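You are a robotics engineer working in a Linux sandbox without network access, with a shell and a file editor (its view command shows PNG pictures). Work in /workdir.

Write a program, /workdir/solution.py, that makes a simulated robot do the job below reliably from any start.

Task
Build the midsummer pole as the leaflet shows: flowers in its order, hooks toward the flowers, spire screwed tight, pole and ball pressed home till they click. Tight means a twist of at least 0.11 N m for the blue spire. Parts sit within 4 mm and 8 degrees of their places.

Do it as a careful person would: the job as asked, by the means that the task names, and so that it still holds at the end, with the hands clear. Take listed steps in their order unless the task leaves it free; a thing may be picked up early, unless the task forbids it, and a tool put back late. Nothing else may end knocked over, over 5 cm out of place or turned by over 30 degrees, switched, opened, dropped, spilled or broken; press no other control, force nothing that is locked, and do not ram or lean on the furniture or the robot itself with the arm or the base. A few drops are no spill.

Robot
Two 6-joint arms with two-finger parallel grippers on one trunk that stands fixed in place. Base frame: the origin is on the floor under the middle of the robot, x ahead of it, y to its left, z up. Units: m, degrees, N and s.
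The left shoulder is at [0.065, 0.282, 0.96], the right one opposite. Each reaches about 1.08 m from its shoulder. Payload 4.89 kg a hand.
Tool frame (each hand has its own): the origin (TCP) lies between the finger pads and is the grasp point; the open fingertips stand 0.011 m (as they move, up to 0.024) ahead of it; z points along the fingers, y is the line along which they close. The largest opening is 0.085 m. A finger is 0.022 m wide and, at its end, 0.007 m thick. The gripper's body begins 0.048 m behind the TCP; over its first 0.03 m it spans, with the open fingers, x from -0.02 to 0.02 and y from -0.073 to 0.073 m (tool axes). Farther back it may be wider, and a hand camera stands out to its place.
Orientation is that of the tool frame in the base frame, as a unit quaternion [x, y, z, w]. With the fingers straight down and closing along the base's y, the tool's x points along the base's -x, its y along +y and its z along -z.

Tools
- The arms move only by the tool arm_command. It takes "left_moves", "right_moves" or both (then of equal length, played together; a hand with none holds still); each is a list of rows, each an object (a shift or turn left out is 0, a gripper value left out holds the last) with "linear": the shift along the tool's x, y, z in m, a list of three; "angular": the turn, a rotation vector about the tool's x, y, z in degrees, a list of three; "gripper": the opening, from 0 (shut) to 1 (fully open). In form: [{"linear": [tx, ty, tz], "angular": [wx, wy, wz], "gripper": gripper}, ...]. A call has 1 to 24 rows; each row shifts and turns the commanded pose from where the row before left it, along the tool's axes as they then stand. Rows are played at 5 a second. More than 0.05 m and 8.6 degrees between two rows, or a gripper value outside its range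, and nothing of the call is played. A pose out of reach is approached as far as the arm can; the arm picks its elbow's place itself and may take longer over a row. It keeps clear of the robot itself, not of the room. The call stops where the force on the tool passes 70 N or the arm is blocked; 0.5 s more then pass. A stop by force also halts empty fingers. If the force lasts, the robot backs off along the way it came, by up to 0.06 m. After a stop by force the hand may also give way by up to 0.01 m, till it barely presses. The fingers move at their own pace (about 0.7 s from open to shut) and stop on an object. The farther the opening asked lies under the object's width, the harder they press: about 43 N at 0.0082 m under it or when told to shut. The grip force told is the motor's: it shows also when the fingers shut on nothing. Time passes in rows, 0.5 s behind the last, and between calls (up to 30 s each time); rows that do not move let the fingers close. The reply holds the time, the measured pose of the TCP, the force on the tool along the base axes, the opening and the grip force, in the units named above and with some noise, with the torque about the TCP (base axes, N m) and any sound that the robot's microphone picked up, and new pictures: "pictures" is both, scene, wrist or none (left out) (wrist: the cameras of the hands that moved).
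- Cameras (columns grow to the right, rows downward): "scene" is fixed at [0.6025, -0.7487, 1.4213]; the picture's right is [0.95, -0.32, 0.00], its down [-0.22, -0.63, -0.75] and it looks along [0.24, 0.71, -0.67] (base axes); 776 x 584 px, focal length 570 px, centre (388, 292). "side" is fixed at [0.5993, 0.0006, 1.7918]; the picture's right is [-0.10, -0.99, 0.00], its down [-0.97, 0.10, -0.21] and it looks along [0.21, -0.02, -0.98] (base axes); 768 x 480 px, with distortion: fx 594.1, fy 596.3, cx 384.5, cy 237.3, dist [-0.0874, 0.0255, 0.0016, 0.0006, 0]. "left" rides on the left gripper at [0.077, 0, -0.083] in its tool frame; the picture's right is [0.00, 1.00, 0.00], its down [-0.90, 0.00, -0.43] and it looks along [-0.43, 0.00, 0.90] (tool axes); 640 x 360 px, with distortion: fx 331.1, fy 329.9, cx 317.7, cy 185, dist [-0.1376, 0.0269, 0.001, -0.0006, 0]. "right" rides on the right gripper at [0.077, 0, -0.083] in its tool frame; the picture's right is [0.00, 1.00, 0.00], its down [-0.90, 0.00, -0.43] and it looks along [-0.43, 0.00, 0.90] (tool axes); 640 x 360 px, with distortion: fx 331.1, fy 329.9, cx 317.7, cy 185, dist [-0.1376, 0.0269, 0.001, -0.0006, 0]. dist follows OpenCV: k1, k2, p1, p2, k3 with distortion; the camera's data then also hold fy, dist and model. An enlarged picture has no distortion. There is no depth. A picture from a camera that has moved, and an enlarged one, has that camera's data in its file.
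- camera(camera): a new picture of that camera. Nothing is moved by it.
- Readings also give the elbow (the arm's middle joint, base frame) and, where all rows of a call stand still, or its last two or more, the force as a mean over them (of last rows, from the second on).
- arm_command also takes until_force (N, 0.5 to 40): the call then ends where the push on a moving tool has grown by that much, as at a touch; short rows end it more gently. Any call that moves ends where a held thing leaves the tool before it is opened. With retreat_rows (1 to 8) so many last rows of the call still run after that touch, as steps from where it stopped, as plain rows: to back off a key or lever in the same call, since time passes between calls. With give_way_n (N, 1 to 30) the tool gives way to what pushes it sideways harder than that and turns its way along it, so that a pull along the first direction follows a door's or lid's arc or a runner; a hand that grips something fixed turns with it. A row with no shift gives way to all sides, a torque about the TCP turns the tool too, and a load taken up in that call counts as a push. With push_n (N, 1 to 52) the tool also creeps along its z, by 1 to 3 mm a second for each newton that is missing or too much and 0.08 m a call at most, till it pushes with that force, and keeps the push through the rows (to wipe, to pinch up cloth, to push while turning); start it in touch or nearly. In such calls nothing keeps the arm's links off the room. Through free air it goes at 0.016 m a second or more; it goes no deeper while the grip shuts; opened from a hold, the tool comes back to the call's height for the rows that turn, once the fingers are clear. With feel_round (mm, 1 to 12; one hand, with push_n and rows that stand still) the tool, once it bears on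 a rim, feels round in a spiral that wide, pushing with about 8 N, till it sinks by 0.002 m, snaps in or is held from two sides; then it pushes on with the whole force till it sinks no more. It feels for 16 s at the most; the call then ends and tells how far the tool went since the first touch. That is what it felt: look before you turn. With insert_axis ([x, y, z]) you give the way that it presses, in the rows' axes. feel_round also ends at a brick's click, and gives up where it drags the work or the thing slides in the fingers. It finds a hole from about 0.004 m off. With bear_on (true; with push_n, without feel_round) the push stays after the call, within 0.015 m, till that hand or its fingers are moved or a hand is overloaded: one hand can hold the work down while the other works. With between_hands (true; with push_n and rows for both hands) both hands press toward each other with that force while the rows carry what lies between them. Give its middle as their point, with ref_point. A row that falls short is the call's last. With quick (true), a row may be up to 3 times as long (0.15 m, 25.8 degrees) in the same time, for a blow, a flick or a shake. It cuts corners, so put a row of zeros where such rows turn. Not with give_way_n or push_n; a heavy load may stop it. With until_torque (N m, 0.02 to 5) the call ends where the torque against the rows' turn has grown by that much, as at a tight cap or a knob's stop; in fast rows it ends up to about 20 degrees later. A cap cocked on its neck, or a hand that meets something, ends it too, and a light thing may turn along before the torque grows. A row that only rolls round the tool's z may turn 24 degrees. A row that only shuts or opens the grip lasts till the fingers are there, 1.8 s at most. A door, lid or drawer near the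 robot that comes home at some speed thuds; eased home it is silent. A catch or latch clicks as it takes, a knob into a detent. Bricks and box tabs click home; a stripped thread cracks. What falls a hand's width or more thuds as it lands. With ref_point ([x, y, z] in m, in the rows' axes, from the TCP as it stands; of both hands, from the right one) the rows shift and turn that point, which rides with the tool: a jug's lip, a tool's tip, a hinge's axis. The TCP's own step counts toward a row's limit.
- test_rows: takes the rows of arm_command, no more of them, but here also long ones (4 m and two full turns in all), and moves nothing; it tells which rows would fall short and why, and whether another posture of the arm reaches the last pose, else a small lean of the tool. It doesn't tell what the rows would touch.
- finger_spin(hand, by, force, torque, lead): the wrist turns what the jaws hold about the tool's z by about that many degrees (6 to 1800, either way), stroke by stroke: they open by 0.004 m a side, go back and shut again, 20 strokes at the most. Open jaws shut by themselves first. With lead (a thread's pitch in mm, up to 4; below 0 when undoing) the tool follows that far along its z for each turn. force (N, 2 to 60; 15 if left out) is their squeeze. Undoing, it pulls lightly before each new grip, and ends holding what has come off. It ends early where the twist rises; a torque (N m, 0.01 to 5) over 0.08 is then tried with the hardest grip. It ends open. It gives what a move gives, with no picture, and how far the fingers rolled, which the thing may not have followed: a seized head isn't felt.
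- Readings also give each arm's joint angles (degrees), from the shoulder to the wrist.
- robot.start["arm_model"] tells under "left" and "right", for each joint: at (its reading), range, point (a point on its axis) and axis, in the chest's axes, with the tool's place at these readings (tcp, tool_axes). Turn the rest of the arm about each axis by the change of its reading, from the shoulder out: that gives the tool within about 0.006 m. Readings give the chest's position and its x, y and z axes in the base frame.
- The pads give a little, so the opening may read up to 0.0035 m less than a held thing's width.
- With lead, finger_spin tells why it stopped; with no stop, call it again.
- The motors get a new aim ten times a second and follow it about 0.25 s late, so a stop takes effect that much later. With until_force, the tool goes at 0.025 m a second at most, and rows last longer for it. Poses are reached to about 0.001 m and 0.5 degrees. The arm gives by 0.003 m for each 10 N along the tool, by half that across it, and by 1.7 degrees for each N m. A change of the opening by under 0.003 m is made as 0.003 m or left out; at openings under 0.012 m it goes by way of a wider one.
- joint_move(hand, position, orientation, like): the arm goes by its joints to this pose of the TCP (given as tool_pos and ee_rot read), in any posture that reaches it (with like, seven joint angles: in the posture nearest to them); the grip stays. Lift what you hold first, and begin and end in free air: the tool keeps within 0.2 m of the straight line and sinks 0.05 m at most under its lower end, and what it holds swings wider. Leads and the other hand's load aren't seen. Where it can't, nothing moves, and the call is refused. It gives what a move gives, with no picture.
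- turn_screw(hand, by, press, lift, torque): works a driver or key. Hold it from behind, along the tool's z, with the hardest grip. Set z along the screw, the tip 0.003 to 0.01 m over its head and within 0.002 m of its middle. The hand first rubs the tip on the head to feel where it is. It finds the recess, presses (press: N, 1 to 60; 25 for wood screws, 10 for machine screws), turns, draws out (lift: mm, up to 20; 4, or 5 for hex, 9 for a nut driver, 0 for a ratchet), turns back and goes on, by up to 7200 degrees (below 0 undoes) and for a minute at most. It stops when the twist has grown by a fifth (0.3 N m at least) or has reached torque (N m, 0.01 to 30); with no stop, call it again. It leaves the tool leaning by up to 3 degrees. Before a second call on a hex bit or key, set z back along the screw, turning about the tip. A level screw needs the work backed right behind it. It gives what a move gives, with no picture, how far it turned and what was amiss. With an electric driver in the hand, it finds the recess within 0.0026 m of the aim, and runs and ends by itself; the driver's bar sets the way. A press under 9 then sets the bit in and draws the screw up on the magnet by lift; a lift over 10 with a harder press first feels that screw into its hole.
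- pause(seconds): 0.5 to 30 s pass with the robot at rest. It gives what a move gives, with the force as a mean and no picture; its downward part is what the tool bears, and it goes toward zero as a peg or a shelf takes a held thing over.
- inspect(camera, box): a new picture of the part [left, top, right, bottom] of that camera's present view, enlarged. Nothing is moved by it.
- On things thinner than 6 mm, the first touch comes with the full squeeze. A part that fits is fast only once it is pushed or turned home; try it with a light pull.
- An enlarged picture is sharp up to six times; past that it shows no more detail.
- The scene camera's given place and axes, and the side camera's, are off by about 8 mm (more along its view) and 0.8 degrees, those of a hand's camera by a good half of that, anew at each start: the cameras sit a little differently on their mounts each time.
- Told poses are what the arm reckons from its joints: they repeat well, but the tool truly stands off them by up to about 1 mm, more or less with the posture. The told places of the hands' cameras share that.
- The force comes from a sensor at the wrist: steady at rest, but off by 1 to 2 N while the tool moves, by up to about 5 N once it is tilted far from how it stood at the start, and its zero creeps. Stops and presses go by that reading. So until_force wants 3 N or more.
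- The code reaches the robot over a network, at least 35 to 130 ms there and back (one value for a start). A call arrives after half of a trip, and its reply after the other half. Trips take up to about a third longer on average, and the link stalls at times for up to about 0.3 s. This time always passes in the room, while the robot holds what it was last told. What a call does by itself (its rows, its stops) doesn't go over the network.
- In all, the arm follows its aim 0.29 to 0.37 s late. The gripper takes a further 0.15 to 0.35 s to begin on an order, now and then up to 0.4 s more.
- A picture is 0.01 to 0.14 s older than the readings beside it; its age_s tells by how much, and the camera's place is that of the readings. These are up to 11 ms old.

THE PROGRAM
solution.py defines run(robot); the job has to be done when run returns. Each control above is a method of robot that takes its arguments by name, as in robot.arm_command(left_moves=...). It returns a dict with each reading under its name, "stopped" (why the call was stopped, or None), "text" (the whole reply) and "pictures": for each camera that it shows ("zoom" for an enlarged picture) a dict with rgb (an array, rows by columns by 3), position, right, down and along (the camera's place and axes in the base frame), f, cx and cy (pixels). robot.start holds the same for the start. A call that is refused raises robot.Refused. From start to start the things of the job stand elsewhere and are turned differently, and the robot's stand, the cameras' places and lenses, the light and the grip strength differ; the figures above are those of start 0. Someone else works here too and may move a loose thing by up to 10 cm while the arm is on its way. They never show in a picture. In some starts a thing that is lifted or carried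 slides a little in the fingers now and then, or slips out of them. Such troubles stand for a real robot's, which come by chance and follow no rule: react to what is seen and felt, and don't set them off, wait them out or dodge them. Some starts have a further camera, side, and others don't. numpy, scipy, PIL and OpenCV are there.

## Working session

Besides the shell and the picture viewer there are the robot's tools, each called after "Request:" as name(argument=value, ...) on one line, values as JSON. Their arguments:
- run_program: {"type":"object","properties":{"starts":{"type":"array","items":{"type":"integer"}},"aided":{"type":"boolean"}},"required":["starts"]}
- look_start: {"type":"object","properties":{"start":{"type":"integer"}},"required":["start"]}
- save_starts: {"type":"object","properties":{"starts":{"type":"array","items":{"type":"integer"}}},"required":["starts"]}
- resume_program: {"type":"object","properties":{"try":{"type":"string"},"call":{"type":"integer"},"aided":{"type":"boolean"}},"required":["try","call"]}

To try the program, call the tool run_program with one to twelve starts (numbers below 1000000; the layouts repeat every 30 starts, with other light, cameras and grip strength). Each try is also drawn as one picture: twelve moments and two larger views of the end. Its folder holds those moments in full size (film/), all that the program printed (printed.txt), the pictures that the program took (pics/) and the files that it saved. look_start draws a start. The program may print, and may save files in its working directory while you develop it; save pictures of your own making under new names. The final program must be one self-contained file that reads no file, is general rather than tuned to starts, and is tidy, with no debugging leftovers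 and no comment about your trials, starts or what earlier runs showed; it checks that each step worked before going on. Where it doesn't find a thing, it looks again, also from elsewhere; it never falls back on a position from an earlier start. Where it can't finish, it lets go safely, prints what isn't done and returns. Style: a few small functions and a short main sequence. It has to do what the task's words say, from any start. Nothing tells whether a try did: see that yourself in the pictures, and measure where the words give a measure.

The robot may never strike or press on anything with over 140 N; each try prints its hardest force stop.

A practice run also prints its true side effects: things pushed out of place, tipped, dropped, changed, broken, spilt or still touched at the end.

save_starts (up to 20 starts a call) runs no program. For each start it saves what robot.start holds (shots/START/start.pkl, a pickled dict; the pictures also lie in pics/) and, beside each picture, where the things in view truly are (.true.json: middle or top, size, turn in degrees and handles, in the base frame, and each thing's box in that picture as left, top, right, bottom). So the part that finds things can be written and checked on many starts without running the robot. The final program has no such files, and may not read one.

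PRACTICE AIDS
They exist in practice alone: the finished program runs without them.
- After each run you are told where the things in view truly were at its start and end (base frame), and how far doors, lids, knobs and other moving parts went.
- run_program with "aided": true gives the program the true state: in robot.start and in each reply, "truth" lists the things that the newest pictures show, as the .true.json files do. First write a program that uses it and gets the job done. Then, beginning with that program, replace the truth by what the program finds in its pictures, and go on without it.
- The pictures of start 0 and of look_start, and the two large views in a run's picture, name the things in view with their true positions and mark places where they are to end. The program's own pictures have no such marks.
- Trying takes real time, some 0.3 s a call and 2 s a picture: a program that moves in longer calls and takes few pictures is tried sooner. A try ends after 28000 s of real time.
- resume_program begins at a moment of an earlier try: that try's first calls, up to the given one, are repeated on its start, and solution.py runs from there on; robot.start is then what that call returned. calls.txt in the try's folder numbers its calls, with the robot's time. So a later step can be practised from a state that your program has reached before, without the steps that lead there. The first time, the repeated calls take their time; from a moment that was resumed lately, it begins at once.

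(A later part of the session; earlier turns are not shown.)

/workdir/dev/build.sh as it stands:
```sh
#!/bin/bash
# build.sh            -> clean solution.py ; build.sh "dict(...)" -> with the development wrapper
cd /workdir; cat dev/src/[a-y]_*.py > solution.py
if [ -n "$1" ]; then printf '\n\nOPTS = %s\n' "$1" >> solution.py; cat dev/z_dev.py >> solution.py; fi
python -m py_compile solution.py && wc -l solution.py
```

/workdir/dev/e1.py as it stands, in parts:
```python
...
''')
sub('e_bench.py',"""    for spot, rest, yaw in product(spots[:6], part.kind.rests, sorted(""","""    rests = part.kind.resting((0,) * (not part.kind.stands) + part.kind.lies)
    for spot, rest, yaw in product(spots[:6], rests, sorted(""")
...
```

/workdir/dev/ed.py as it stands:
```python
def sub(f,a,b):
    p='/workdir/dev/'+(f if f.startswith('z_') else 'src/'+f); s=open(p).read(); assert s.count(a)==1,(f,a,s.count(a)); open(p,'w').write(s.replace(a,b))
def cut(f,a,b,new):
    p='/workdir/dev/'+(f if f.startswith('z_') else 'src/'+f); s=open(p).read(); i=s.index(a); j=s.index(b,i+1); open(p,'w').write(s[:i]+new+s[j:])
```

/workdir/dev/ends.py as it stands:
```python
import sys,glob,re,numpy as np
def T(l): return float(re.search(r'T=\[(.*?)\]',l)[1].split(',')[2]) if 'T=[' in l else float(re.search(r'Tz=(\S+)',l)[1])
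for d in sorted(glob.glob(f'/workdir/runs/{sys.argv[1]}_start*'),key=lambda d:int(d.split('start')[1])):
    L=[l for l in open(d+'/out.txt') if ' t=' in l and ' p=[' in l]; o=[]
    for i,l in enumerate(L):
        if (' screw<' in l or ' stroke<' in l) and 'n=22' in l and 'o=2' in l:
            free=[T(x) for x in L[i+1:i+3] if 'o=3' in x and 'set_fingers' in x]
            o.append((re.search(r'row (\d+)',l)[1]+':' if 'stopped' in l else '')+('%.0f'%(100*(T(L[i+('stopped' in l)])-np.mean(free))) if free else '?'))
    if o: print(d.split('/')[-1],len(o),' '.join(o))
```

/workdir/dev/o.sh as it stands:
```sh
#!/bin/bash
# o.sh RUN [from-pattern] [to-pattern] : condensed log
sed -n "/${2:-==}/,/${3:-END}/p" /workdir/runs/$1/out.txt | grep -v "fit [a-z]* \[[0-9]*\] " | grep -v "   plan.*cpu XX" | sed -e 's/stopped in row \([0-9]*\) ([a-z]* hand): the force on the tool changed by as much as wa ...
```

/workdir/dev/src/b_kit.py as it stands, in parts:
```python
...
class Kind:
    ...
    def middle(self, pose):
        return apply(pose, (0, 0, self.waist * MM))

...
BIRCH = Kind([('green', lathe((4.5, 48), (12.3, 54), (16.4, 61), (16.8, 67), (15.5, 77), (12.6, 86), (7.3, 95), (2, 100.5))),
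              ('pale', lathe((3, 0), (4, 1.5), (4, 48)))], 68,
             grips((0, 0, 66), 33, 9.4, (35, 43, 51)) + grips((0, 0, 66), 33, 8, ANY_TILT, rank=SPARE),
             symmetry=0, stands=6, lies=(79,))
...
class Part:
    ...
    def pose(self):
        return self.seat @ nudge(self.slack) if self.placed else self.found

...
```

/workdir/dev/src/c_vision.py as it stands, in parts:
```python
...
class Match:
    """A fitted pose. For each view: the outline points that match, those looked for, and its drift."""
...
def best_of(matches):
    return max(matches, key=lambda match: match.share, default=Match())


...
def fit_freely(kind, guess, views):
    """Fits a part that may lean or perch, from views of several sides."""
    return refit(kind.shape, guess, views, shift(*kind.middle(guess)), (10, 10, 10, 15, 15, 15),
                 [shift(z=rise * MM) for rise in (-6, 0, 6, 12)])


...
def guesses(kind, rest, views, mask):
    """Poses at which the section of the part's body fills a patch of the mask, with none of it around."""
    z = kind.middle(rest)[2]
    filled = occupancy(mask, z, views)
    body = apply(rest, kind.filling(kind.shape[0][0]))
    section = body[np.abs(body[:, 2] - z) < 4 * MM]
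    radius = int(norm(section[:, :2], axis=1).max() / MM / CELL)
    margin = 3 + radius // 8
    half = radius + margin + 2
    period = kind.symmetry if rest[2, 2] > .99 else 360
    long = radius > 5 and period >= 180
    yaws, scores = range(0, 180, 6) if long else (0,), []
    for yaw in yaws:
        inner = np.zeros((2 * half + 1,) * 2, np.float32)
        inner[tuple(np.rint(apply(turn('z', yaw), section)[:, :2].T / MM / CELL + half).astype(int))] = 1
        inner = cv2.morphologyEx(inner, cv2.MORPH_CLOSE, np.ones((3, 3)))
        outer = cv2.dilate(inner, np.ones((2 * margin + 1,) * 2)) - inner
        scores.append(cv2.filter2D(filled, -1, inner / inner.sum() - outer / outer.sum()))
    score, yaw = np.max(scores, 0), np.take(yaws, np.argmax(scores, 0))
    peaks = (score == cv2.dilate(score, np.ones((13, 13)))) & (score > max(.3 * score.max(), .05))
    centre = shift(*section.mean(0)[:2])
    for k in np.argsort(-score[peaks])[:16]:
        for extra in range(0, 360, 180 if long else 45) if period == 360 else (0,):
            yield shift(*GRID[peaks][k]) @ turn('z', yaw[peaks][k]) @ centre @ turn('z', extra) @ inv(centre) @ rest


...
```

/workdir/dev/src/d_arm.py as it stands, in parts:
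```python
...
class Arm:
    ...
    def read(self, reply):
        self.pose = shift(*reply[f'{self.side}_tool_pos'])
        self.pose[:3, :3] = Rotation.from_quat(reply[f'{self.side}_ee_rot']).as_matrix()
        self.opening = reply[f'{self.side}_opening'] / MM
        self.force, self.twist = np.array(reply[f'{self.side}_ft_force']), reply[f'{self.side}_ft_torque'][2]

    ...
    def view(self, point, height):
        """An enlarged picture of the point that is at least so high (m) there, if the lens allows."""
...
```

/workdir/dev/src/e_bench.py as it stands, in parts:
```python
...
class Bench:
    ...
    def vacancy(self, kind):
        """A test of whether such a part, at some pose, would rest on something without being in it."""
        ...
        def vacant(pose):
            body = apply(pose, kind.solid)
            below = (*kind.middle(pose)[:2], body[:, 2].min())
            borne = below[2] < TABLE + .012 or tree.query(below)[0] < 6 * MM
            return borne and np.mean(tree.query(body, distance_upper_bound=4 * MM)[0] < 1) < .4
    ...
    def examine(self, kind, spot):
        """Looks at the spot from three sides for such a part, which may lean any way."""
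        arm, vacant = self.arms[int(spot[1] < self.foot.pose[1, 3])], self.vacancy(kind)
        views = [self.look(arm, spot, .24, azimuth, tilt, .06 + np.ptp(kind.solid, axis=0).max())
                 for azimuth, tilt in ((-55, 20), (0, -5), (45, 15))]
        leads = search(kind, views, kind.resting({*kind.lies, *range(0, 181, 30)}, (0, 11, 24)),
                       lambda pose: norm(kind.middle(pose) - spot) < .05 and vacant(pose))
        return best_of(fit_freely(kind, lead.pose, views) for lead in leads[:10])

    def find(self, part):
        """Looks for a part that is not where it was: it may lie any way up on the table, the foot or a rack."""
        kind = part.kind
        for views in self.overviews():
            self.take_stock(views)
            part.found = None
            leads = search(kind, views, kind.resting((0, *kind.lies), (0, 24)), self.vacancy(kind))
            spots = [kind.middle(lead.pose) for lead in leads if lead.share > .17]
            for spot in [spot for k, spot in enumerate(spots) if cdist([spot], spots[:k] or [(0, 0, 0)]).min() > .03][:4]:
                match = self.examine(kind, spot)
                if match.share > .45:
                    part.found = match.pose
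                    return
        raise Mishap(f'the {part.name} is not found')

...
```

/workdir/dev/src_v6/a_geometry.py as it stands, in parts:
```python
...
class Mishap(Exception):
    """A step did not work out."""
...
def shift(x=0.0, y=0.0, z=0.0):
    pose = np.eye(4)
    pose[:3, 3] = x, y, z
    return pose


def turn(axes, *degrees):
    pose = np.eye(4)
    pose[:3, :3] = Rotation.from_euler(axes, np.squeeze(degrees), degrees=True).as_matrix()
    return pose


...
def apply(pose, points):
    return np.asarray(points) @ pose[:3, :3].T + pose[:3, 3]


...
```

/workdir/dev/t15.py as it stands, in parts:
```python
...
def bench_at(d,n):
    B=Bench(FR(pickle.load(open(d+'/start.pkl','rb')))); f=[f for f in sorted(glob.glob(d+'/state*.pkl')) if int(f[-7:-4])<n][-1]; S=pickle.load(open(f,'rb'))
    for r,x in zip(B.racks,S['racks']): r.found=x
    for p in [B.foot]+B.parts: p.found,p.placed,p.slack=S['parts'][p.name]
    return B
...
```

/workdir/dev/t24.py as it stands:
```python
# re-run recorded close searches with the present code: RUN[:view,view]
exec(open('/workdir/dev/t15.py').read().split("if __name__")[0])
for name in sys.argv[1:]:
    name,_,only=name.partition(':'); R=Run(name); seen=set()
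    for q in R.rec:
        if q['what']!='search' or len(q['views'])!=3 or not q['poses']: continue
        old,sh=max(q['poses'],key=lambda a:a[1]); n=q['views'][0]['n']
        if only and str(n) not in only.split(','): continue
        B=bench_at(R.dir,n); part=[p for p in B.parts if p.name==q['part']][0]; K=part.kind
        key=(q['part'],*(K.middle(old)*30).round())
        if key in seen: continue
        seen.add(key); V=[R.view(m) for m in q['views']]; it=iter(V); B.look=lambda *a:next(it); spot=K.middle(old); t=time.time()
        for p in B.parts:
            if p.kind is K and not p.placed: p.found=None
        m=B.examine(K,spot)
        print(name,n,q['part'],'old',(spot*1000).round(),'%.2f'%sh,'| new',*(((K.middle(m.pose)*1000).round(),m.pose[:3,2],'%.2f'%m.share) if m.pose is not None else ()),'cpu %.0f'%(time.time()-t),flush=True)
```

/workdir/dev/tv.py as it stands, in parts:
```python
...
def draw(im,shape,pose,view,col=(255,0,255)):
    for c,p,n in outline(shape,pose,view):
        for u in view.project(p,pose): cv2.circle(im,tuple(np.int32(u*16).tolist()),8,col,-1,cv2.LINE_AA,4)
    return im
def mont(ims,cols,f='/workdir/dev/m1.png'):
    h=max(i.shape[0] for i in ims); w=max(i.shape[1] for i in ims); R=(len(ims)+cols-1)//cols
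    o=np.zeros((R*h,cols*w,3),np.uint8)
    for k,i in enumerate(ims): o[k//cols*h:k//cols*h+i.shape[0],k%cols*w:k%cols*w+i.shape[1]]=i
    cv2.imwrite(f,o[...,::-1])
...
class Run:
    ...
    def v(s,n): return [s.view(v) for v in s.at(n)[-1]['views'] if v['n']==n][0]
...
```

View /workdir/dev/m1.png

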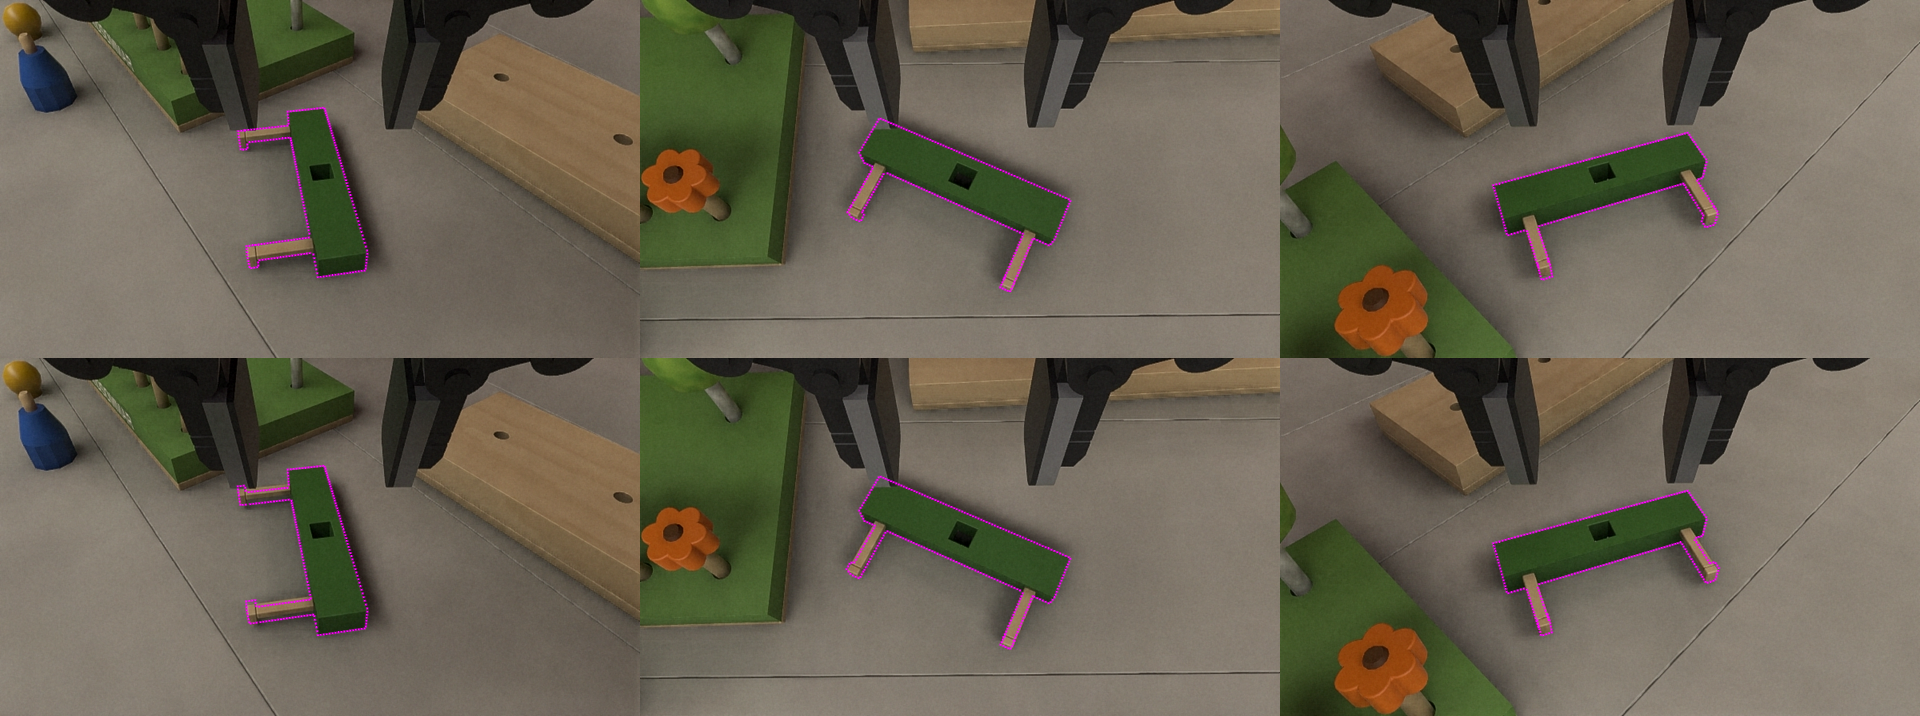

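```bash
cd /workdir/dev; export OMP_NUM_THREADS=1; cat > t26.py <<'E'
exec(open('/workdir/dev/t15.py').read().split("if __name__")[0])
R=Run('030_start38'); q=[q for q in R.rec if q['what']=='search' and q['views'][0]['n']==240][0]
V=[R.view(m) for m in q['views']]; K=BIRCH; B=bench_at(R.dir,240)
for p in B.parts:
    if p.kind is K and not p.placed: p.found=None
vac=B.vacancy(K); res=[]
for x,yaw,tilt in product((.97,.98,.99),range(-40,41,20),(105,120,135)):
    g=shift(x,-.26,.76)@turn('z',yaw)@turn('y',tilt)@shift(z=-.068); res.append(fit_freely(K,g,V))
res.sort(key=lambda m:-m.share)
for m in res[:4]: print(K.middle(m.pose)*1000,m.pose[:3,2],m.share,vac(m.pose),m.matched,m.looked,apply(m.pose,K.solid)[:,2].min())
mont([draw(v.im.copy(),K.shape,res[0].pose,v)[::-1,::-1] for v in V],3)
E
python t26.py
```

```text
[ 990.92 -260.94  759.09] [ 0.9  -0.09 -0.43] 0.5911330049261084 True [np.int64(60), np.int64(100), np.int64(80)] (np.int64(148), np.int64(118), np.int64(130)) 0.7399989139595171
[ 990.95 -260.94  759.06] [ 0.9  -0.08 -0.43] 0.5906862745098039 True [np.int64(60), np.int64(99), np.int64(82)] (np.int64(148), np.int64(118), np.int64(132)) 0.7399693255544112
[ 990.55 -261.01  759.35] [ 0.9  -0.09 -0.43] 0.576271186440678 True [np.int64(63), np.int64(99), np.int64(76)] (np.int64(147), np.int64(119), np.int64(137)) 0.7402652236507736
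[ 990.91 -260.96  759.1 ] [ 0.9  -0.08 -0.43] 0.5738498789346247 True [np.int64(61), np.int64(96), np.int64(80)] (np.int64(150), np.int64(118), np.int64(135)) 0.7400709645835531
```

View /workdir/dev/m1.png

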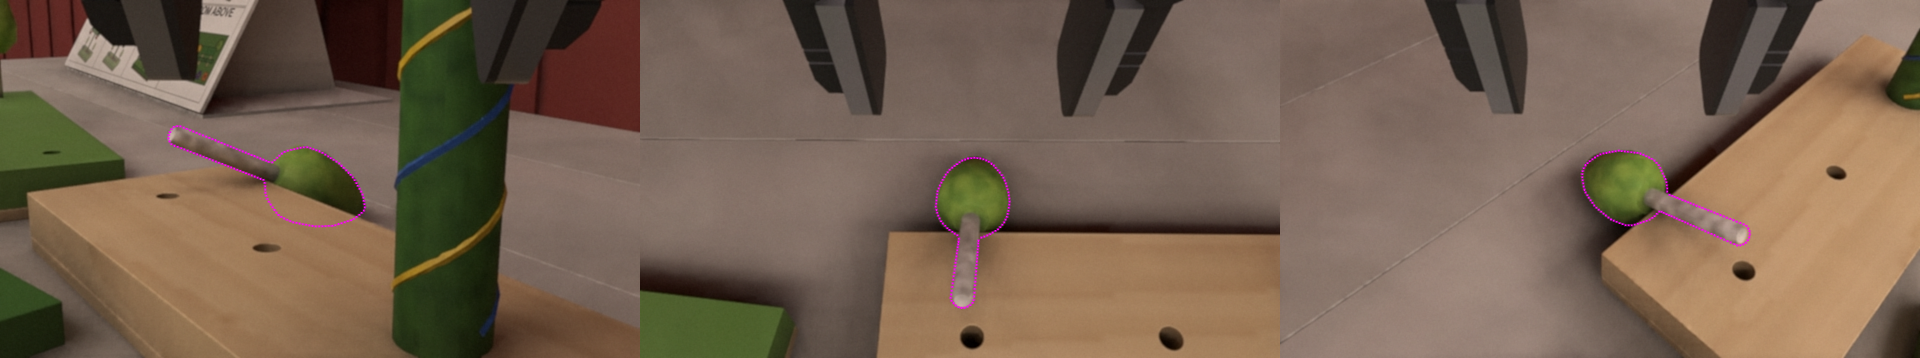

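```bash
cd /workdir/dev; export OMP_NUM_THREADS=1; python - <<'E'
from ed import *
sub('c_vision.py',"long = radius > 5 and period >= 180","long = np.ptp(section[:, :2], axis=0).max() > 1.7 * np.ptp(section[:, :2], axis=0).min() and period >= 180")
sub('c_vision.py',"180 if long else 45) if period","180 if long else 30) if period")
sub('e_bench.py',"        return best_of(fit_freely(kind, lead.pose, views) for lead in leads[:10])\n",
"""        matches = [fit_freely(kind, lead.pose, views) for lead in leads[:10]]
        return best_of(match for match in matches if vacant(match.pose))
""")
cut('e_bench.py',"            spots = [kind.middle(lead.pose)","        raise Mishap(f'the {part.name} is not found')",
"""            best, spots = Match(), []
            for spot in (kind.middle(lead.pose) for lead in leads if lead.share > .17):
                if best.share < .62 and len(spots) < 4 and all(norm(spot - seen) > .03 for seen in spots):
                    best = best_of([best, self.examine(kind, spot)])
                    spots.append(spot)
            if best.share > .45:
                part.found = best.pose
                return
""")
E
(python t24.py 030_start38:122,206,240,246,626 030_start36 030_start32 027_start1 027_start5 > /tmp/a.txt 2>&1 &  python t24.py 027_start11:474,584,590,836 030_start40 028_start9:315 027_start0 > /tmp/b.txt 2>&1; wait); cat /tmp/a.txt /tmp/b.txt | cut -c1-220
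```

```text
030_start38 122 red flower old [846. 229. 798.] 0.22 | new [842. 228. 807.] [0.05 0.27 0.96] 0.69 cpu 15
030_start38 206 left birch old [ 925. -334.  814.] 0.70 | new [ 925. -334.  813.] [ 0.01 -0.    1.  ] 0.73 cpu 9
030_start38 240 right birch old [ 994. -259.  757.] 0.17 | new [ 991. -261.  759.] [ 0.9  -0.08 -0.43] 0.59 cpu 10
030_start38 246 right birch old [814. -84. 781.] 0.13 | new [ 815. -125.  768.] [ 0.28  0.41 -0.87] 0.21 cpu 36
030_start38 626 sleeve old [ 821. -337.  752.] 0.52 | new [ 821. -337.  751.] [-0.99  0.13 -0.  ] 0.77 cpu 14
030_start36 154 orange flower old [813. 163. 753.] 0.70 | new [813. 163. 754.] [0.66 0.73 0.19] 0.77 cpu 20
030_start36 305 short bar old [ 822. -300.  747.] 0.90 | new [ 822. -300.  747.] [ 0.  0. -1.] 0.89 cpu 12
030_start36 470 ball old [698.  71. 754.] 0.91 | new [698.  71. 755.] [0. 0. 1.] 0.92 cpu 7
030_start32 73 blue flower old [852. 262. 777.] 0.45 | new [852. 262. 777.] [ 0.97 -0.12  0.2 ] 0.51 cpu 18
030_start32 286 sleeve old [ 800. -439.  763.] 0.88 | new [ 800. -439.  763.] [ 0.  0. -1.] 0.88 cpu 9
027_start1 69 blue flower old [882. 108. 755.] 0.71 | new [882. 108. 754.] [ 0.52 -0.83  0.22] 0.73 cpu 23
027_start1 185 left birch old [ 787. -352.  755.] 0.68 | new [ 787. -352.  755.] [ 0.93  0.37 -0.02] 0.69 cpu 13
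027_start1 219 right birch old [ 958. -325.  814.] 0.62 | new [ 958. -325.  813.] [0.02 0.01 1.  ] 0.72 cpu 14
027_start5 231 sleeve old [ 880. -450.  763.] 0.86 | new [ 880. -450.  763.] [ 0.01  0.   -1.  ] 0.87 cpu 8
027_start5 410 ball old [857.  -4. 796.] 0.50 | new [875.  -1. 775.] [ 0.87  0.49 -0.08] 0.30 cpu 5
027_start11 474 large right wreath old [771.  58. 745.] 0.69 | new [771.  58. 745.] [-0.88  0.48 -0.03] 0.69 cpu 28
027_start11 584 small right wreath old [710. 125. 766.] 0.38 | new [707. 125. 772.] [-0.01  0.1   0.99] 0.65 cpu 22
027_start11 590 small right wreath old [1084.  188.  766.] 0.21 | new [1082.  210.  768.] [ 0.58 -0.18 -0.79] 0.53 cpu 30
027_start11 836 small right wreath old [1105.  186.  748.] 0.24 | new [1097.  194.  750.] [ 0.79 -0.01 -0.61] 0.42 cpu 37
030_start40 140 purple flower old [896. 236. 769.] 0.15 | new [875. 236. 816.] [-0.05  0.06  1.  ] 0.68 cpu 26
030_start40 164 purple flower old [889. 255. 777.] 0.12 | new [874. 236. 816.] [-0.01 -0.01  1.  ] 0.65 cpu 20
030_start40 329 sleeve old [ 796. -458.  763.] 0.78 | new [ 796. -458.  762.] [ 0. -0. -1.] 0.84 cpu 8
030_start40 361 sleeve old [1051. -337.  752.] 0.57 | new [1052. -337.  750.] [ 0.94 -0.33 -0.  ] 0.87 cpu 12
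030_start40 586 small right wreath old [834.  93. 745.] 0.75 | new [834.  93. 745.] [0.87 0.49 0.01] 0.76 cpu 29
028_start9 315 spire old [945. 289. 786.] 0.20 | new [950. 288. 779.] [-0.3   0.83  0.47] 0.22 cpu 8
027_start0 240 sleeve old [838. -79. 776.] 0.20 | new [830. -55. 790.] [ 0.36  0.3  -0.88] 0.23 cpu 17
027_start0 247 sleeve old [ 871. -211.  763.] 0.64 | new [ 871. -211.  764.] [ 0.01  0.01 -1.  ] 0.66 cpu 13
```

```bash
cd /workdir; cp -r dev/src dev/src_v7; dev/build.sh "dict(go_on=1,drop={32:{'blue':[.05,60],'sleeve':[.1,80],'spire':[.1,80]},34:{'pink':[.1,70],'pole':[.2,50],'small left':.1},35:{'white':.3},38:{'left birch':.02}})"
```

```text
1347 solution.py
```

Request:
run_program(starts=[32,34,35,38,42,43,45,46])

```text
start 32: the program ran to its end; ended at 1664 s after 664 calls; force stops 0; side effects: none; picture: runs/031_start32/film.png
truly, at the start (base frame, m): pole foot middle [0.862, -0.056, 0.752], turned -99.0 degrees; long crossbar middle [0.67, -0.333, 0.747], turned -81.0 degrees; large wreath middle [0.7, 0.373, 0.771], turned -99.0 degrees; large wreath middle [0.689, 0.302, 0.771], turned -99.0 degrees; short crossbar middle [0.843, -0.28, 0.747], turned -112.0 degrees; small wreath middle [0.678, 0.231, 0.766], turned -99.0 degrees; small wreath middle [0.667, 0.16, 0.766], turned -99.0 degrees; pole sleeve middle [0.801, -0.438, 0.763], turned -112.0 degrees; white flower middle [0.818, 0.191, 0.775], turned -93.0 degrees; blue flower middle [0.88, 0.275, 0.775], turned -93.0 degrees; yellow flower middle [0.826, 0.365, 0.775], turned -93.0 degrees; pink flower middle [0.877, 0.217, 0.775], turned -93.0 degrees; red flower middle [0.821, 0.249, 0.775], turned -93.0 degrees; purple flower middle [0.824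, 0.307, 0.775], turned -93.0 degrees; orange flower middle [0.883, 0.333, 0.775], turned -93.0 degrees; little birch middle [0.96, -0.263, 0.796], turned -84.0 degrees
truly, at the end (base frame, m): pole foot middle [0.866, -0.057, 0.752], turned -102.0 degrees; long crossbar middle [0.87, -0.058, 0.915], turned -102.0 degrees; large wreath middle [0.88, 0.033, 0.898], turned -102.0 degrees; large wreath middle [0.843, -0.146, 0.898], turned -102.0 degrees; short crossbar middle [0.871, -0.057, 0.975], turned -103.0 degrees; small wreath middle [0.872, -0.014, 0.963], turned -103.0 degrees; small wreath middle [0.852, -0.096, 0.963], turned -105.0 degrees; pole sleeve middle [0.885, -0.061, 0.945], turned 130.0 degrees; white flower middle [0.843, 0.061, 0.775], turned -100.0 degrees; blue flower middle [0.836, 0.024, 0.775], turned 19.0 degrees; yellow flower middle [0.828, -0.012, 0.775], turned -44.0 degrees; pink flower middle [0.821, -0.048, 0.775], turned -163.0 degrees; red flower middle [0.813, -0.083, 0.775], turned -163.0 degrees; purple flower middle [0.806, -0.121, 0.775], turned -163.0 degrees; orange flower middle [0.799, -0.157, 0.775], turned -164.0 degrees; little birch middle [0.926, 0.038, 0.796], turned -65.0 degrees
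Trouble: the blue flower is not in the hand.
Trouble: the long bar is not in the hand.
Trouble: the long bar is not in the hand.
Trouble: the sleeve is not in the hand.
Trouble: the right arm was stopped on its way.
Trouble: the spire is not in the hand.
Trouble: the pole is not where it was.

start 34: the program ran to its end; ended at 584 s after 256 calls; force stops 0; side effects: none; picture: runs/031_start34/film.png
truly, at the start (base frame, m): pole foot middle [0.858, -0.048, 0.752], turned -92.0 degrees; long crossbar middle [0.712, -0.299, 0.747], turned -92.0 degrees; large wreath middle [0.782, 0.374, 0.771], turned -94.0 degrees; large wreath middle [0.777, 0.302, 0.771], turned -94.0 degrees; short crossbar middle [0.796, -0.309, 0.747], turned -95.0 degrees; small wreath middle [0.773, 0.23, 0.766], turned -94.0 degrees; small wreath middle [0.768, 0.158, 0.766], turned -94.0 degrees; pole sleeve middle [0.81, -0.436, 0.763], turned -72.0 degrees; white flower middle [0.928, 0.164, 0.775], turned -96.0 degrees; blue flower middle [0.994, 0.245, 0.775], turned -96.0 degrees; yellow flower middle [0.945, 0.337, 0.775], turned -96.0 degrees; pink flower middle [0.988, 0.187, 0.775], turned -96.0 degrees; red flower middle [0.933, 0.222, 0.775], turned -96.0 degrees; purple flower middle [0.939, 0.279, 0.775], turned -96.0 degrees; orange flower middle [1.0, 0.302, 0.775], turned -96.0 degrees; little birch middle [0.914, -0.298, 0.796], turned -84.0 degrees
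truly, at the end (base frame, m): pole foot middle [0.858, -0.048, 0.752], turned -92.0 degrees; long crossbar middle [0.712, -0.299, 0.747], turned -92.0 degrees; large wreath middle [0.782, 0.374, 0.771], turned -94.0 degrees; large wreath middle [0.777, 0.302, 0.771], turned -94.0 degrees; short crossbar middle [0.796, -0.309, 0.747], turned -95.0 degrees; small wreath middle [0.773, 0.23, 0.766], turned -94.0 degrees; small wreath middle [0.768, 0.158, 0.766], turned -94.0 degrees; pole sleeve middle [0.795, -0.47, 0.751], turned 128.0 degrees; white flower middle [0.817, 0.064, 0.775], turned -91.0 degrees; blue flower middle [0.815, 0.028, 0.775], turned -153.0 degrees; yellow flower middle [0.814, -0.008, 0.775], turned -153.0 degrees; pink flower middle [0.812, -0.047, 0.775], turned -89.0 degrees; red flower middle [0.811, -0.083, 0.775], turned -152.0 degrees; purple flower middle [0.809, -0.121, 0.775], turned -154.0 degrees; orange flower middle [0.808, -0.157, 0.775], turned -154.0 degrees; little birch middle [0.903, 0.056, 0.796], turned -56.0 degrees
Trouble: the pink flower is not in the hand.
Trouble: the pole is not in the hand.
Trouble: there is no room to take the pole.
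Trouble: there is no room to take the pole.
Trouble: there is no room to take the pole.
Trouble: there is no room to take the pole.
Stopped: the pole could not be mounted. Not done: pole, long bar, sleeve, short bar, spire, ball, large left wreath, large right wreath, small left wreath, small right wreath

start 35: the program ran to its end; ended at 1001 s after 459 calls; force stops 0; side effects: none; picture: runs/031_start35/film.png
truly, at the start (base frame, m): pole foot middle [0.888, -0.05, 0.752], turned -101.0 degrees; long crossbar middle [0.7, -0.314, 0.747], turned -86.0 degrees; large wreath middle [0.744, 0.35, 0.771], turned -100.0 degrees; large wreath middle [0.732, 0.279, 0.771], turned -100.0 degrees; short crossbar middle [0.789, -0.297, 0.747], turned -93.0 degrees; small wreath middle [0.72, 0.208, 0.766], turned -100.0 degrees; small wreath middle [0.708, 0.137, 0.766], turned -100.0 degrees; pole sleeve middle [0.879, -0.451, 0.763], turned -114.0 degrees; white flower middle [0.87, 0.186, 0.775], turned -88.0 degrees; blue flower middle [0.924, 0.275, 0.775], turned -88.0 degrees; yellow flower middle [0.862, 0.36, 0.775], turned -88.0 degrees; pink flower middle [0.926, 0.217, 0.775], turned -88.0 degrees; red flower middle [0.867, 0.244, 0.775], turned -88.0 degrees; purple flower middle [0.864, 0.302, 0.775], turned -88.0 degrees; orange flower middle [0.921, 0.333, 0.775], turned -88.0 degrees; little birch middle [0.969, -0.261, 0.796], turned -70.0 degrees
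truly, at the end (base frame, m): pole foot middle [0.89, -0.054, 0.752], turned -106.0 degrees; long crossbar middle [0.894, -0.055, 0.915], turned -106.0 degrees; large wreath middle [0.91, 0.036, 0.898], turned -106.0 degrees; large wreath middle [0.86, -0.14, 0.898], turned -106.0 degrees; short crossbar middle [0.894, -0.055, 0.975], turned -107.0 degrees; small wreath middle [0.873, -0.092, 0.963], turned -107.0 degrees; small wreath middle [0.897, -0.011, 0.963], turned -108.0 degrees; pole sleeve middle [0.908, -0.059, 0.945], turned -87.0 degrees; white flower middle [0.877, 0.065, 0.775], turned -109.0 degrees; blue flower middle [0.869, 0.032, 0.775], turned -50.0 degrees; yellow flower middle [0.857, -0.005, 0.775], turned -168.0 degrees; pink flower middle [0.846, -0.04, 0.775], turned -166.0 degrees; red flower middle [0.836, -0.076, 0.775], turned -170.0 degrees; purple flower middle [0.825, -0.111, 0.775], turned -167.0 degrees; orange flower middle [0.814, -0.147, 0.775], turned -168.0 degrees; little birch middle [0.959, 0.035, 0.796], turned -55.0 degrees
Trouble: the white flower is not in the hand.

start 38: the program ran to its end; ended at 1295 s after 521 calls; force stops 0; side effects: none; picture: runs/031_start38/film.png
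truly, at the start (base frame, m): pole foot middle [0.885, -0.045, 0.752], turned -97.0 degrees; long crossbar middle [0.721, -0.341, 0.747], turned -79.0 degrees; large wreath middle [0.701, 0.388, 0.771], turned -93.0 degrees; large wreath middle [0.697, 0.316, 0.771], turned -93.0 degrees; short crossbar middle [0.828, -0.27, 0.747], turned -79.0 degrees; small wreath middle [0.694, 0.244, 0.766], turned -93.0 degrees; small wreath middle [0.69, 0.172, 0.766], turned -93.0 degrees; pole sleeve middle [0.832, -0.436, 0.763], turned -85.0 degrees; white flower middle [0.828, 0.156, 0.775], turned -100.0 degrees; blue flower middle [0.9, 0.232, 0.775], turned -100.0 degrees; yellow flower middle [0.858, 0.327, 0.775], turned -100.0 degrees; pink flower middle [0.89, 0.174, 0.775], turned -100.0 degrees; red flower middle [0.838, 0.213, 0.775], turned -100.0 degrees; purple flower middle [0.848, 0.27, 0.775], turned -100.0 degrees; orange flower middle [0.91, 0.289, 0.775], turned -100.0 degrees; little birch middle [0.925, -0.26, 0.796], turned -90.0 degrees
truly, at the end (base frame, m): pole foot middle [0.89, -0.046, 0.752], turned -97.0 degrees; long crossbar middle [0.896, -0.047, 0.915], turned -98.0 degrees; large wreath middle [0.874, -0.137, 0.898], turned -99.0 degrees; large wreath middle [0.899, 0.045, 0.898], turned -101.0 degrees; short crossbar middle [0.895, -0.046, 0.975], turned -98.0 degrees; small wreath middle [0.879, -0.086, 0.963], turned -99.0 degrees; small wreath middle [0.891, -0.003, 0.963], turned -99.0 degrees; pole sleeve middle [0.909, -0.049, 0.945], turned -59.0 degrees; white flower middle [0.859, 0.069, 0.775], turned -97.0 degrees; blue flower middle [0.854, 0.032, 0.775], turned -37.0 degrees; yellow flower middle [0.849, -0.003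, 0.775], turned -157.0 degrees; pink flower middle [0.845, -0.04, 0.775], turned -157.0 degrees; red flower middle [0.841, -0.078, 0.775], turned -156.0 degrees; purple flower middle [0.835, -0.113, 0.775], turned -156.0 degrees; orange flower middle [0.832, -0.15, 0.775], turned -157.0 degrees; little birch middle [1.155, -0.283, 0.756], turned 87.0 degrees
Trouble: the left birch is not in the hand.
Trouble: there is no room to take the right birch.
Trouble: there is no room to take the right birch.
Trouble: there is no room to take the right birch.
Trouble: there is no room to take the right birch.
Trouble: there is no room to take the right birch.

start 42: the program ran to its end; ended at 947 s after 443 calls; force stops 0; side effects: none; picture: runs/031_start42/film.png
truly, at the start (base frame, m): pole foot middle [0.893, -0.049, 0.752], turned -85.0 degrees; long crossbar middle [0.743, -0.364, 0.747], turned -89.0 degrees; large wreath middle [0.748, 0.382, 0.771], turned -107.0 degrees; large wreath middle [0.727, 0.313, 0.771], turned -107.0 degrees; short crossbar middle [0.894, -0.284, 0.747], turned -93.0 degrees; small wreath middle [0.705, 0.244, 0.766], turned -107.0 degrees; small wreath middle [0.684, 0.176, 0.766], turned -107.0 degrees; pole sleeve middle [0.884, -0.406, 0.763], turned -121.0 degrees; white flower middle [0.859, 0.199, 0.775], turned -81.0 degrees; blue flower middle [0.902, 0.294, 0.775], turned -81.0 degrees; yellow flower middle [0.832, 0.371, 0.775], turned -81.0 degrees; pink flower middle [0.911, 0.236, 0.775], turned -81.0 degrees; red flower middle [0.85, 0.256, 0.775], turned -81.0 degrees; purple flower middle [0.841, 0.313, 0.775], turned -81.0 degrees; orange flower middle [0.893, 0.351, 0.775], turned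 -81.0 degrees; little birch middle [1.048, -0.175, 0.796], turned -87.0 degrees
truly, at the end (base frame, m): pole foot middle [0.899, -0.048, 0.752], turned -87.0 degrees; long crossbar middle [0.904, -0.048, 0.915], turned -87.0 degrees; large wreath middle [0.89, 0.043, 0.898], turned -88.0 degrees; large wreath middle [0.899, -0.14, 0.898], turned -87.0 degrees; short crossbar middle [0.904, -0.047, 0.975], turned -88.0 degrees; small wreath middle [0.896, -0.09, 0.964], turned -87.0 degrees; small wreath middle [0.892, -0.006, 0.963], turned -87.0 degrees; pole sleeve middle [0.918, -0.048, 0.945], turned -95.0 degrees; white flower middle [0.847, 0.059, 0.775], turned -86.0 degrees; blue flower middle [0.849, 0.022, 0.775], turned -147.0 degrees; yellow flower middle [0.851, -0.014, 0.775], turned -147.0 degrees; pink flower middle [0.854, -0.051, 0.775], turned -147.0 degrees; red flower middle [0.856, -0.088, 0.775], turned -147.0 degrees; purple flower middle [0.858, -0.125, 0.775], turned -146.0 degrees; orange flower middle [0.859, -0.162, 0.775], turned -146.0 degrees; little birch middle [0.933, 0.059, 0.796], turned -68.0 degrees
Trouble: the orange flower is not in its place.

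start 43: the program ran to its end; ended at 937 s after 448 calls; force stops 0; side effects: none; picture: runs/031_start43/film.png
truly, at the start (base frame, m): pole foot middle [0.865, -0.068, 0.752], turned -89.0 degrees; long crossbar middle [0.704, -0.329, 0.747], turned -66.0 degrees; large wreath middle [0.681, 0.325, 0.771], turned -78.0 degrees; large wreath middle [0.695, 0.254, 0.771], turned -78.0 degrees; short crossbar middle [0.826, -0.278, 0.747], turned -96.0 degrees; small wreath middle [0.71, 0.183, 0.766], turned -78.0 degrees; small wreath middle [0.724, 0.113, 0.766], turned -78.0 degrees; pole sleeve middle [0.868, -0.441, 0.763], turned -81.0 degrees; white flower middle [0.852, 0.215, 0.775], turned -119.0 degrees; blue flower middle [0.945, 0.262, 0.775], turned -119.0 degrees; yellow flower middle [0.937, 0.366, 0.775], turned -119.0 degrees; pink flower middle [0.917, 0.212, 0.775], turned -119.0 degrees; red flower middle [0.88, 0.265, 0.775], turned -119.0 degrees; purple flower middle [0.909, 0.316, 0.775], turned -119.0 degrees; orange flower middle [0.973, 0.313, 0.775], turned -119.0 degrees; little birch middle [0.949, -0.287, 0.796], turned -84.0 degrees
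truly, at the end (base frame, m): pole foot middle [0.875, -0.073, 0.752], turned -95.0 degrees; long crossbar middle [0.88, -0.073, 0.915], turned -95.0 degrees; large wreath middle [0.879, 0.019, 0.899], turned -96.0 degrees; large wreath middle [0.863, -0.164, 0.898], turned -96.0 degrees; short crossbar middle [0.88, -0.073, 0.975], turned -96.0 degrees; small wreath middle [0.874, -0.031, 0.963], turned -96.0 degrees; small wreath middle [0.866, -0.114, 0.963], turned -97.0 degrees; pole sleeve middle [0.894, -0.075, 0.945], turned -57.0 degrees; white flower middle [0.839, 0.042, 0.775], turned -155.0 degrees; blue flower middle [0.836, 0.004, 0.775], turned 145.0 degrees; yellow flower middle [0.832, -0.032, 0.775], turned 145.0 degrees; pink flower middle [0.829, -0.068, 0.775], turned 147.0 degrees; red flower middle [0.826, -0.106, 0.775], turned 145.0 degrees; purple flower middle [0.823, -0.143, 0.775], turned 146.0 degrees; orange flower middle [0.82, -0.179, 0.775], turned 145.0 degrees; little birch middle [0.926, 0.025, 0.796], turned -75.0 degrees
Trouble: the white flower is not in its place.

start 45: the program ran to its end; ended at 984 s after 456 calls; force stops 0; side effects: none; picture: runs/031_start45/film.png
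truly, at the start (base frame, m): pole foot middle [0.852, -0.045, 0.752], turned -90.0 degrees; long crossbar middle [0.656, -0.297, 0.747], turned -91.0 degrees; large wreath middle [0.737, 0.361, 0.771], turned -94.0 degrees; large wreath middle [0.732, 0.29, 0.771], turned -94.0 degrees; short crossbar middle [0.875, -0.258, 0.747], turned -106.0 degrees; small wreath middle [0.726, 0.218, 0.766], turned -94.0 degrees; small wreath middle [0.721, 0.146, 0.766], turned -94.0 degrees; pole sleeve middle [0.789, -0.376, 0.763], turned -65.0 degrees; white flower middle [0.872, 0.185, 0.775], turned -107.0 degrees; blue flower middle [0.954, 0.251, 0.775], turned -107.0 degrees; yellow flower middle [0.924, 0.351, 0.775], turned -107.0 degrees; pink flower middle [0.936, 0.195, 0.775], turned -107.0 degrees; red flower middle [0.89, 0.24, 0.775], turned -107.0 degrees; purple flower middle [0.907, 0.296, 0.775], turned -107.0 degrees; orange flower middle [0.971, 0.306, 0.775], turned -107.0 degrees; little birch middle [0.993, -0.198, 0.796], turned -67.0 degrees
truly, at the end (base frame, m): pole foot middle [0.855, -0.046, 0.752], turned -92.0 degrees; long crossbar middle [0.86, -0.046, 0.915], turned -92.0 degrees; large wreath middle [0.855, 0.046, 0.898], turned -93.0 degrees; large wreath middle [0.847, -0.137, 0.898], turned -94.0 degrees; short crossbar middle [0.861, -0.046, 0.975], turned -93.0 degrees; small wreath middle [0.852, -0.003, 0.963], turned -93.0 degrees; small wreath middle [0.848, -0.087, 0.963], turned -92.0 degrees; pole sleeve middle [0.875, -0.047, 0.945], turned -55.0 degrees; white flower middle [0.813, 0.066, 0.775], turned -91.0 degrees; blue flower middle [0.812, 0.029, 0.775], turned 148.0 degrees; yellow flower middle [0.811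, -0.008, 0.775], turned 148.0 degrees; pink flower middle [0.81, -0.045, 0.775], turned -151.0 degrees; red flower middle [0.809, -0.082, 0.775], turned -152.0 degrees; purple flower middle [0.807, -0.119, 0.775], turned 149.0 degrees; orange flower middle [0.807, -0.156, 0.775], turned 148.0 degrees; little birch middle [0.899, 0.058, 0.796], turned -54.0 degrees
Trouble: the fingers missed the long bar.

start 46: the program ran to its end; ended at 998 s after 452 calls; force stops 0; side effects: none; picture: runs/031_start46/film.png
truly, at the start (base frame, m): pole foot middle [0.86, -0.053, 0.752], turned -88.0 degrees; long crossbar middle [0.714, -0.346, 0.747], turned -112.0 degrees; large wreath middle [0.761, 0.412, 0.771], turned -89.0 degrees; large wreath middle [0.762, 0.34, 0.771], turned -89.0 degrees; short crossbar middle [0.861, -0.3, 0.747], turned -88.0 degrees; small wreath middle [0.764, 0.268, 0.766], turned -89.0 degrees; small wreath middle [0.766, 0.196, 0.766], turned -89.0 degrees; pole sleeve middle [0.838, -0.431, 0.763], turned -71.0 degrees; white flower middle [0.898, 0.159, 0.775], turned -79.0 degrees; blue flower middle [0.938, 0.256, 0.775], turned -79.0 degrees; yellow flower middle [0.864, 0.33, 0.775], turned -79.0 degrees; pink flower middle [0.949, 0.199, 0.775], turned -79.0 degrees; red flower middle [0.887, 0.216, 0.775], turned -79.0 degrees; purple flower middle [0.875, 0.273, 0.775], turned -79.0 degrees; orange flower middle [0.927, 0.313, 0.775], turned -79.0 degrees; little birch middle [0.954, -0.274, 0.796], turned -91.0 degrees
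truly, at the end (base frame, m): pole foot middle [0.865, -0.057, 0.752], turned -95.0 degrees; long crossbar middle [0.87, -0.057, 0.915], turned -95.0 degrees; large wreath middle [0.868, 0.035, 0.899], turned -96.0 degrees; large wreath middle [0.852, -0.148, 0.898], turned -96.0 degrees; short crossbar middle [0.87, -0.058, 0.975], turned -95.0 degrees; small wreath middle [0.863, -0.015, 0.963], turned -95.0 degrees; small wreath middle [0.854, -0.099, 0.963], turned -96.0 degrees; pole sleeve middle [0.884, -0.059, 0.945], turned -49.0 degrees; white flower middle [0.828, 0.057, 0.775], turned -94.0 degrees; blue flower middle [0.826, 0.02, 0.775], turned -156.0 degrees; yellow flower middle [0.822, -0.017, 0.775], turned -155.0 degrees; pink flower middle [0.82, -0.054, 0.775], turned -154.0 degrees; red flower middle [0.817, -0.09, 0.775], turned -154.0 degrees; purple flower middle [0.813, -0.127, 0.775], turned -154.0 degrees; orange flower middle [0.81, -0.163, 0.775], turned -156.0 degrees; little birch middle [0.914, 0.045, 0.796], turned -81.0 degrees
Trouble: the fingers missed the short bar.
```

```bash
cd /workdir/dev; python ends.py 031; for s in 42 43; do echo "--- $s"; grep -n "mishap" ../runs/031_start$s/out.txt; done; ./o.sh 031_start42 "== orange" "== left" | cut -c1-170 | head -60
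```

```text
031_start32 17 2 3 1 -2 2 4 5 3 -1 4 -1 -4 -4 -5 2 13:18 3:26
031_start35 17 5 -1 2 1 0 2 -3 3 -1 1 1 -1 -1 -1 2 14:23 3:14
031_start38 17 4 21:4 3 0 0 -3 7 1 3 15 7 0 0 1 2 11:24 3:15
031_start42 17 2 6 -1 3 -1 1 2 9 4 -1 1 0 3 0 4 20:25 9:27
031_start43 17 0 5 -2 1 0 14 -1 4 -1 0 2 10 1 1 6 13:24 4:23
031_start45 18 4 4 1 0 1 3 -2 0 -1 1 2 0 -1 2 7 11:9 8:17 8:16
031_start46 17 5 3 0 4 4 2 2 0 4 4 1 1 4 3 3 19:18 3:25
--- 42
188:! mishap: the orange flower is not in its place
--- 43
69:! mishap: the white flower is not in its place
== orange flower after call 126 t=250.9
 plan left c3 w26/40 10/30 > -55/30 cpu 0.3
 127 t=255.7 l travel<approach n=17 p=[855.6 343.7 863.1] F=[-1.6 0.3 0. ] T=[-0.03, -0.21, -0.02] o=40.0
 rest [128] [ 1.6 0.1 -0. ] [ 0. -0. -0.9] 0.55 [56]
 plan left c3 w26/40 9/30 > -55/30 cpu 0.1
 129 t=257.3 l grasp<fetch n=3 p=[856.2 345.5 861.8] F=[-1.3 0.9 0.4] T=[-0.08, -0.15, -0.06] o=40.0
 130 t=260.6 l grasp<fetch n=3 p=[886. 349.7 810.3] F=[-1.4 0.5 0.5] T=[-0.06, -0.15, 0.01] o=40.0
 131 t=261.9 l set_fingers<grasp n=1 p=[886. 349.6 810.3] F=[-1.3 0.5 0.4] T=[-0.07, -0.14, 0.0] o=26.0
 132 t=263.4 l withdraw<fetch n=4 p=[885.8 349.7 855.2] F=[-1.4 0.7 -0.1] T=[-0.07, -0.18, -0.05] o=26.0
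 133 t=269.4 l travel<align n=24 p=[ 853.9 -130. 938.1] F=[-0.1 1. 0.3] T=[-0.07, -0.03, -0.03] o=26.0
 134 t=271.1 l travel<align n=5 p=[ 852.2 -158. 849.7] F=[0.3 0.8 0.3] T=[-0.05, 0.01, -0.03] o=25.2
 135 t=272.8 r travel<watch n=5 p=[ 720.4 -299.7 895.2] F=[-2.9 -2.7 -0.2] T=[0.28, -0.34, 0.01] o=85.2
 reg [136, 137] [ 0.3 0. -0. ] [ 0. 0. -0.] 0.69 [ 91 225] drift [0.4 0. ]
 measure vs seat [ 0.9 -0.7 41.6] [-0.5 -0.4 -1.1] | vs guess [-0.1 -0.7 2. ] [-0.6 -0.3 -1.3] held 0.71 [83 62]
 138 t=275.1 l lower<mount n=3 p=[ 851.9 -157.8 829. ] F=[0.2 0.3 0. ] T=[0.0, -0.03, 0.01] o=25.2
 139 t=279.0 l lower<mount n=16 p=[ 852.3 -157.8 808.7] F=[-0.4 0.7 2.9] T=[-0.03, -0.02, 0.01] o=25.2
 140 t=280.3 l set_fingers<let_go n=1 p=[ 852. -157.6 806.7] F=[0. 0.5 0.4] T=[0.0, -0.03, 0.0] o=36.0
 141 t=281.8 l let_go<mount n=4 p=[ 835. -134.3 859.3] F=[ 0.3 0.4 -0.3] T=[-0.05, -0.02, -0.03] o=36.0
 reg [142, 143] [ 0. 0.1 -0. ] [ 0. 0. -0.] 0.68 [ 96 214] drift [0.4 0. ]
 measure vs seat [0.6 0.5 0.5] [ 0.4 0. -11.4] | vs guess [0.6 0.5 0.5] [ 0.4 0. -11.4] free 0.64 [73 67]
! mishap: the orange flower is not in its place
 plan right c6 w26/40 69/30 > 80/30 cpu 0.2
 144 t=287.5 l travel<approach n=21 p=[ 576.8 358.6 1060.5] F=[-1.3 -0.1 0.1] T=[0.05, -0.2, 0.05] o=36.0
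 145 t=289.6 r travel<approach n=7 p=[ 842.1 -196.8 862.4] F=[-1.9 -2.4 0.4] T=[0.27, -0.26, -0.06] o=40.4
 rest [146] [ 0.4 -0. 0. ] [-0. -0.1 -4.2] 0.67 [70]
 plan right c6 w26/40 64/30 > 80/30 cpu 0.2
 147 t=291.3 r grasp<fetch n=3 p=[ 840.2 -197.7 862.4] F=[-1.6 -1.6 0.7] T=[0.14, -0.2, -0.04] o=40.4
 148 t=294.6 r grasp<fetch n=4 p=[ 852.7 -170.1 810.4] F=[-1.6 -2.7 1.1] T=[0.26, -0.18, 0.01] o=40.4
 149 t=295.9 r set_fingers<grasp n=1 p=[ 852.8 -170.1 810.5] F=[-1.3 -2.9 1. ] T=[0.28, -0.18, 0.02] o=25.2
 150 t=298.4 r withdraw<fetch n=4 p=[ 852.3 -169.8 850. ] F=[-1.6 -2.2 0.1] T=[0.25, -0.21, -0.03] o=25.2
 151 t=299.8 r withdraw<fetch n=3 p=[ 852.3 -169.8 849.8] F=[-1.9 -2.5 0.1] T=[0.29, -0.25, -0.04] o=25.2
 152 t=301.5 r travel<align n=5 p=[ 855. -170.5 849.8] F=[-1.2 -1.6 0.9] T=[0.12, -0.17, -0.05] o=25.2
 153 t=305.8 l travel<watch n=18 p=[680.4 -83.2 894.6] F=[-0.5 1.4 -1.1] T=[-0.16, -0.18, -0.06] o=36.0
 reg [154, 155] [ 0.3 0.5 -0. ] [-0. 0. -0.] 0.62 [204 114] drift [0.8 0.6]
 measure vs seat [ 1. 0.2 39.3] [-0.4 -0.7 -1.4] | vs guess [ 0.2 0.9 -0.4] [-0.5 -0.5 -1.3] held 0.61 [95 38]
 156 t=308.1 r lower<mount n=3 p=[ 854.9 -170.9 831.9] F=[-1.3 -1.8 1.6] T=[0.11, -0.16, -0.05] o=25.2
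 157 t=312.2 r lower<mount n=17 p=[ 854.6 -171.1 810.5] F=[-0.8 -1.2 3. ] T=[0.12, -0.11, -0.01] o=25.2
 158 t=313.5 r set_fingers<let_go n=1 p=[ 854.6 -171. 809.7] F=[-1.1 -1.1 1.2] T=[0.06, -0.16, -0.04] o=36.0
 159 t=314.8 r let_go<mount n=3 p=[ 850.3 -201.4 861.6] F=[-0.9 -1.3 0.6] T=[0.12, -0.13, -0.05] o=36.0
 reg [160, 161] [-0.1 -0.3 -0. ] [-0. 0. -0.] 0.66 [169 120] drift [0.4 0.3]
 measure vs seat [-0.3 -0.3 0.7] [-0.4 0. 0.7] | vs guess [-0.3 -0.3 0.7] [-0.4 0. 0.7] free 0.63 [68 74]
== left birch after call 161 t=314.8
```

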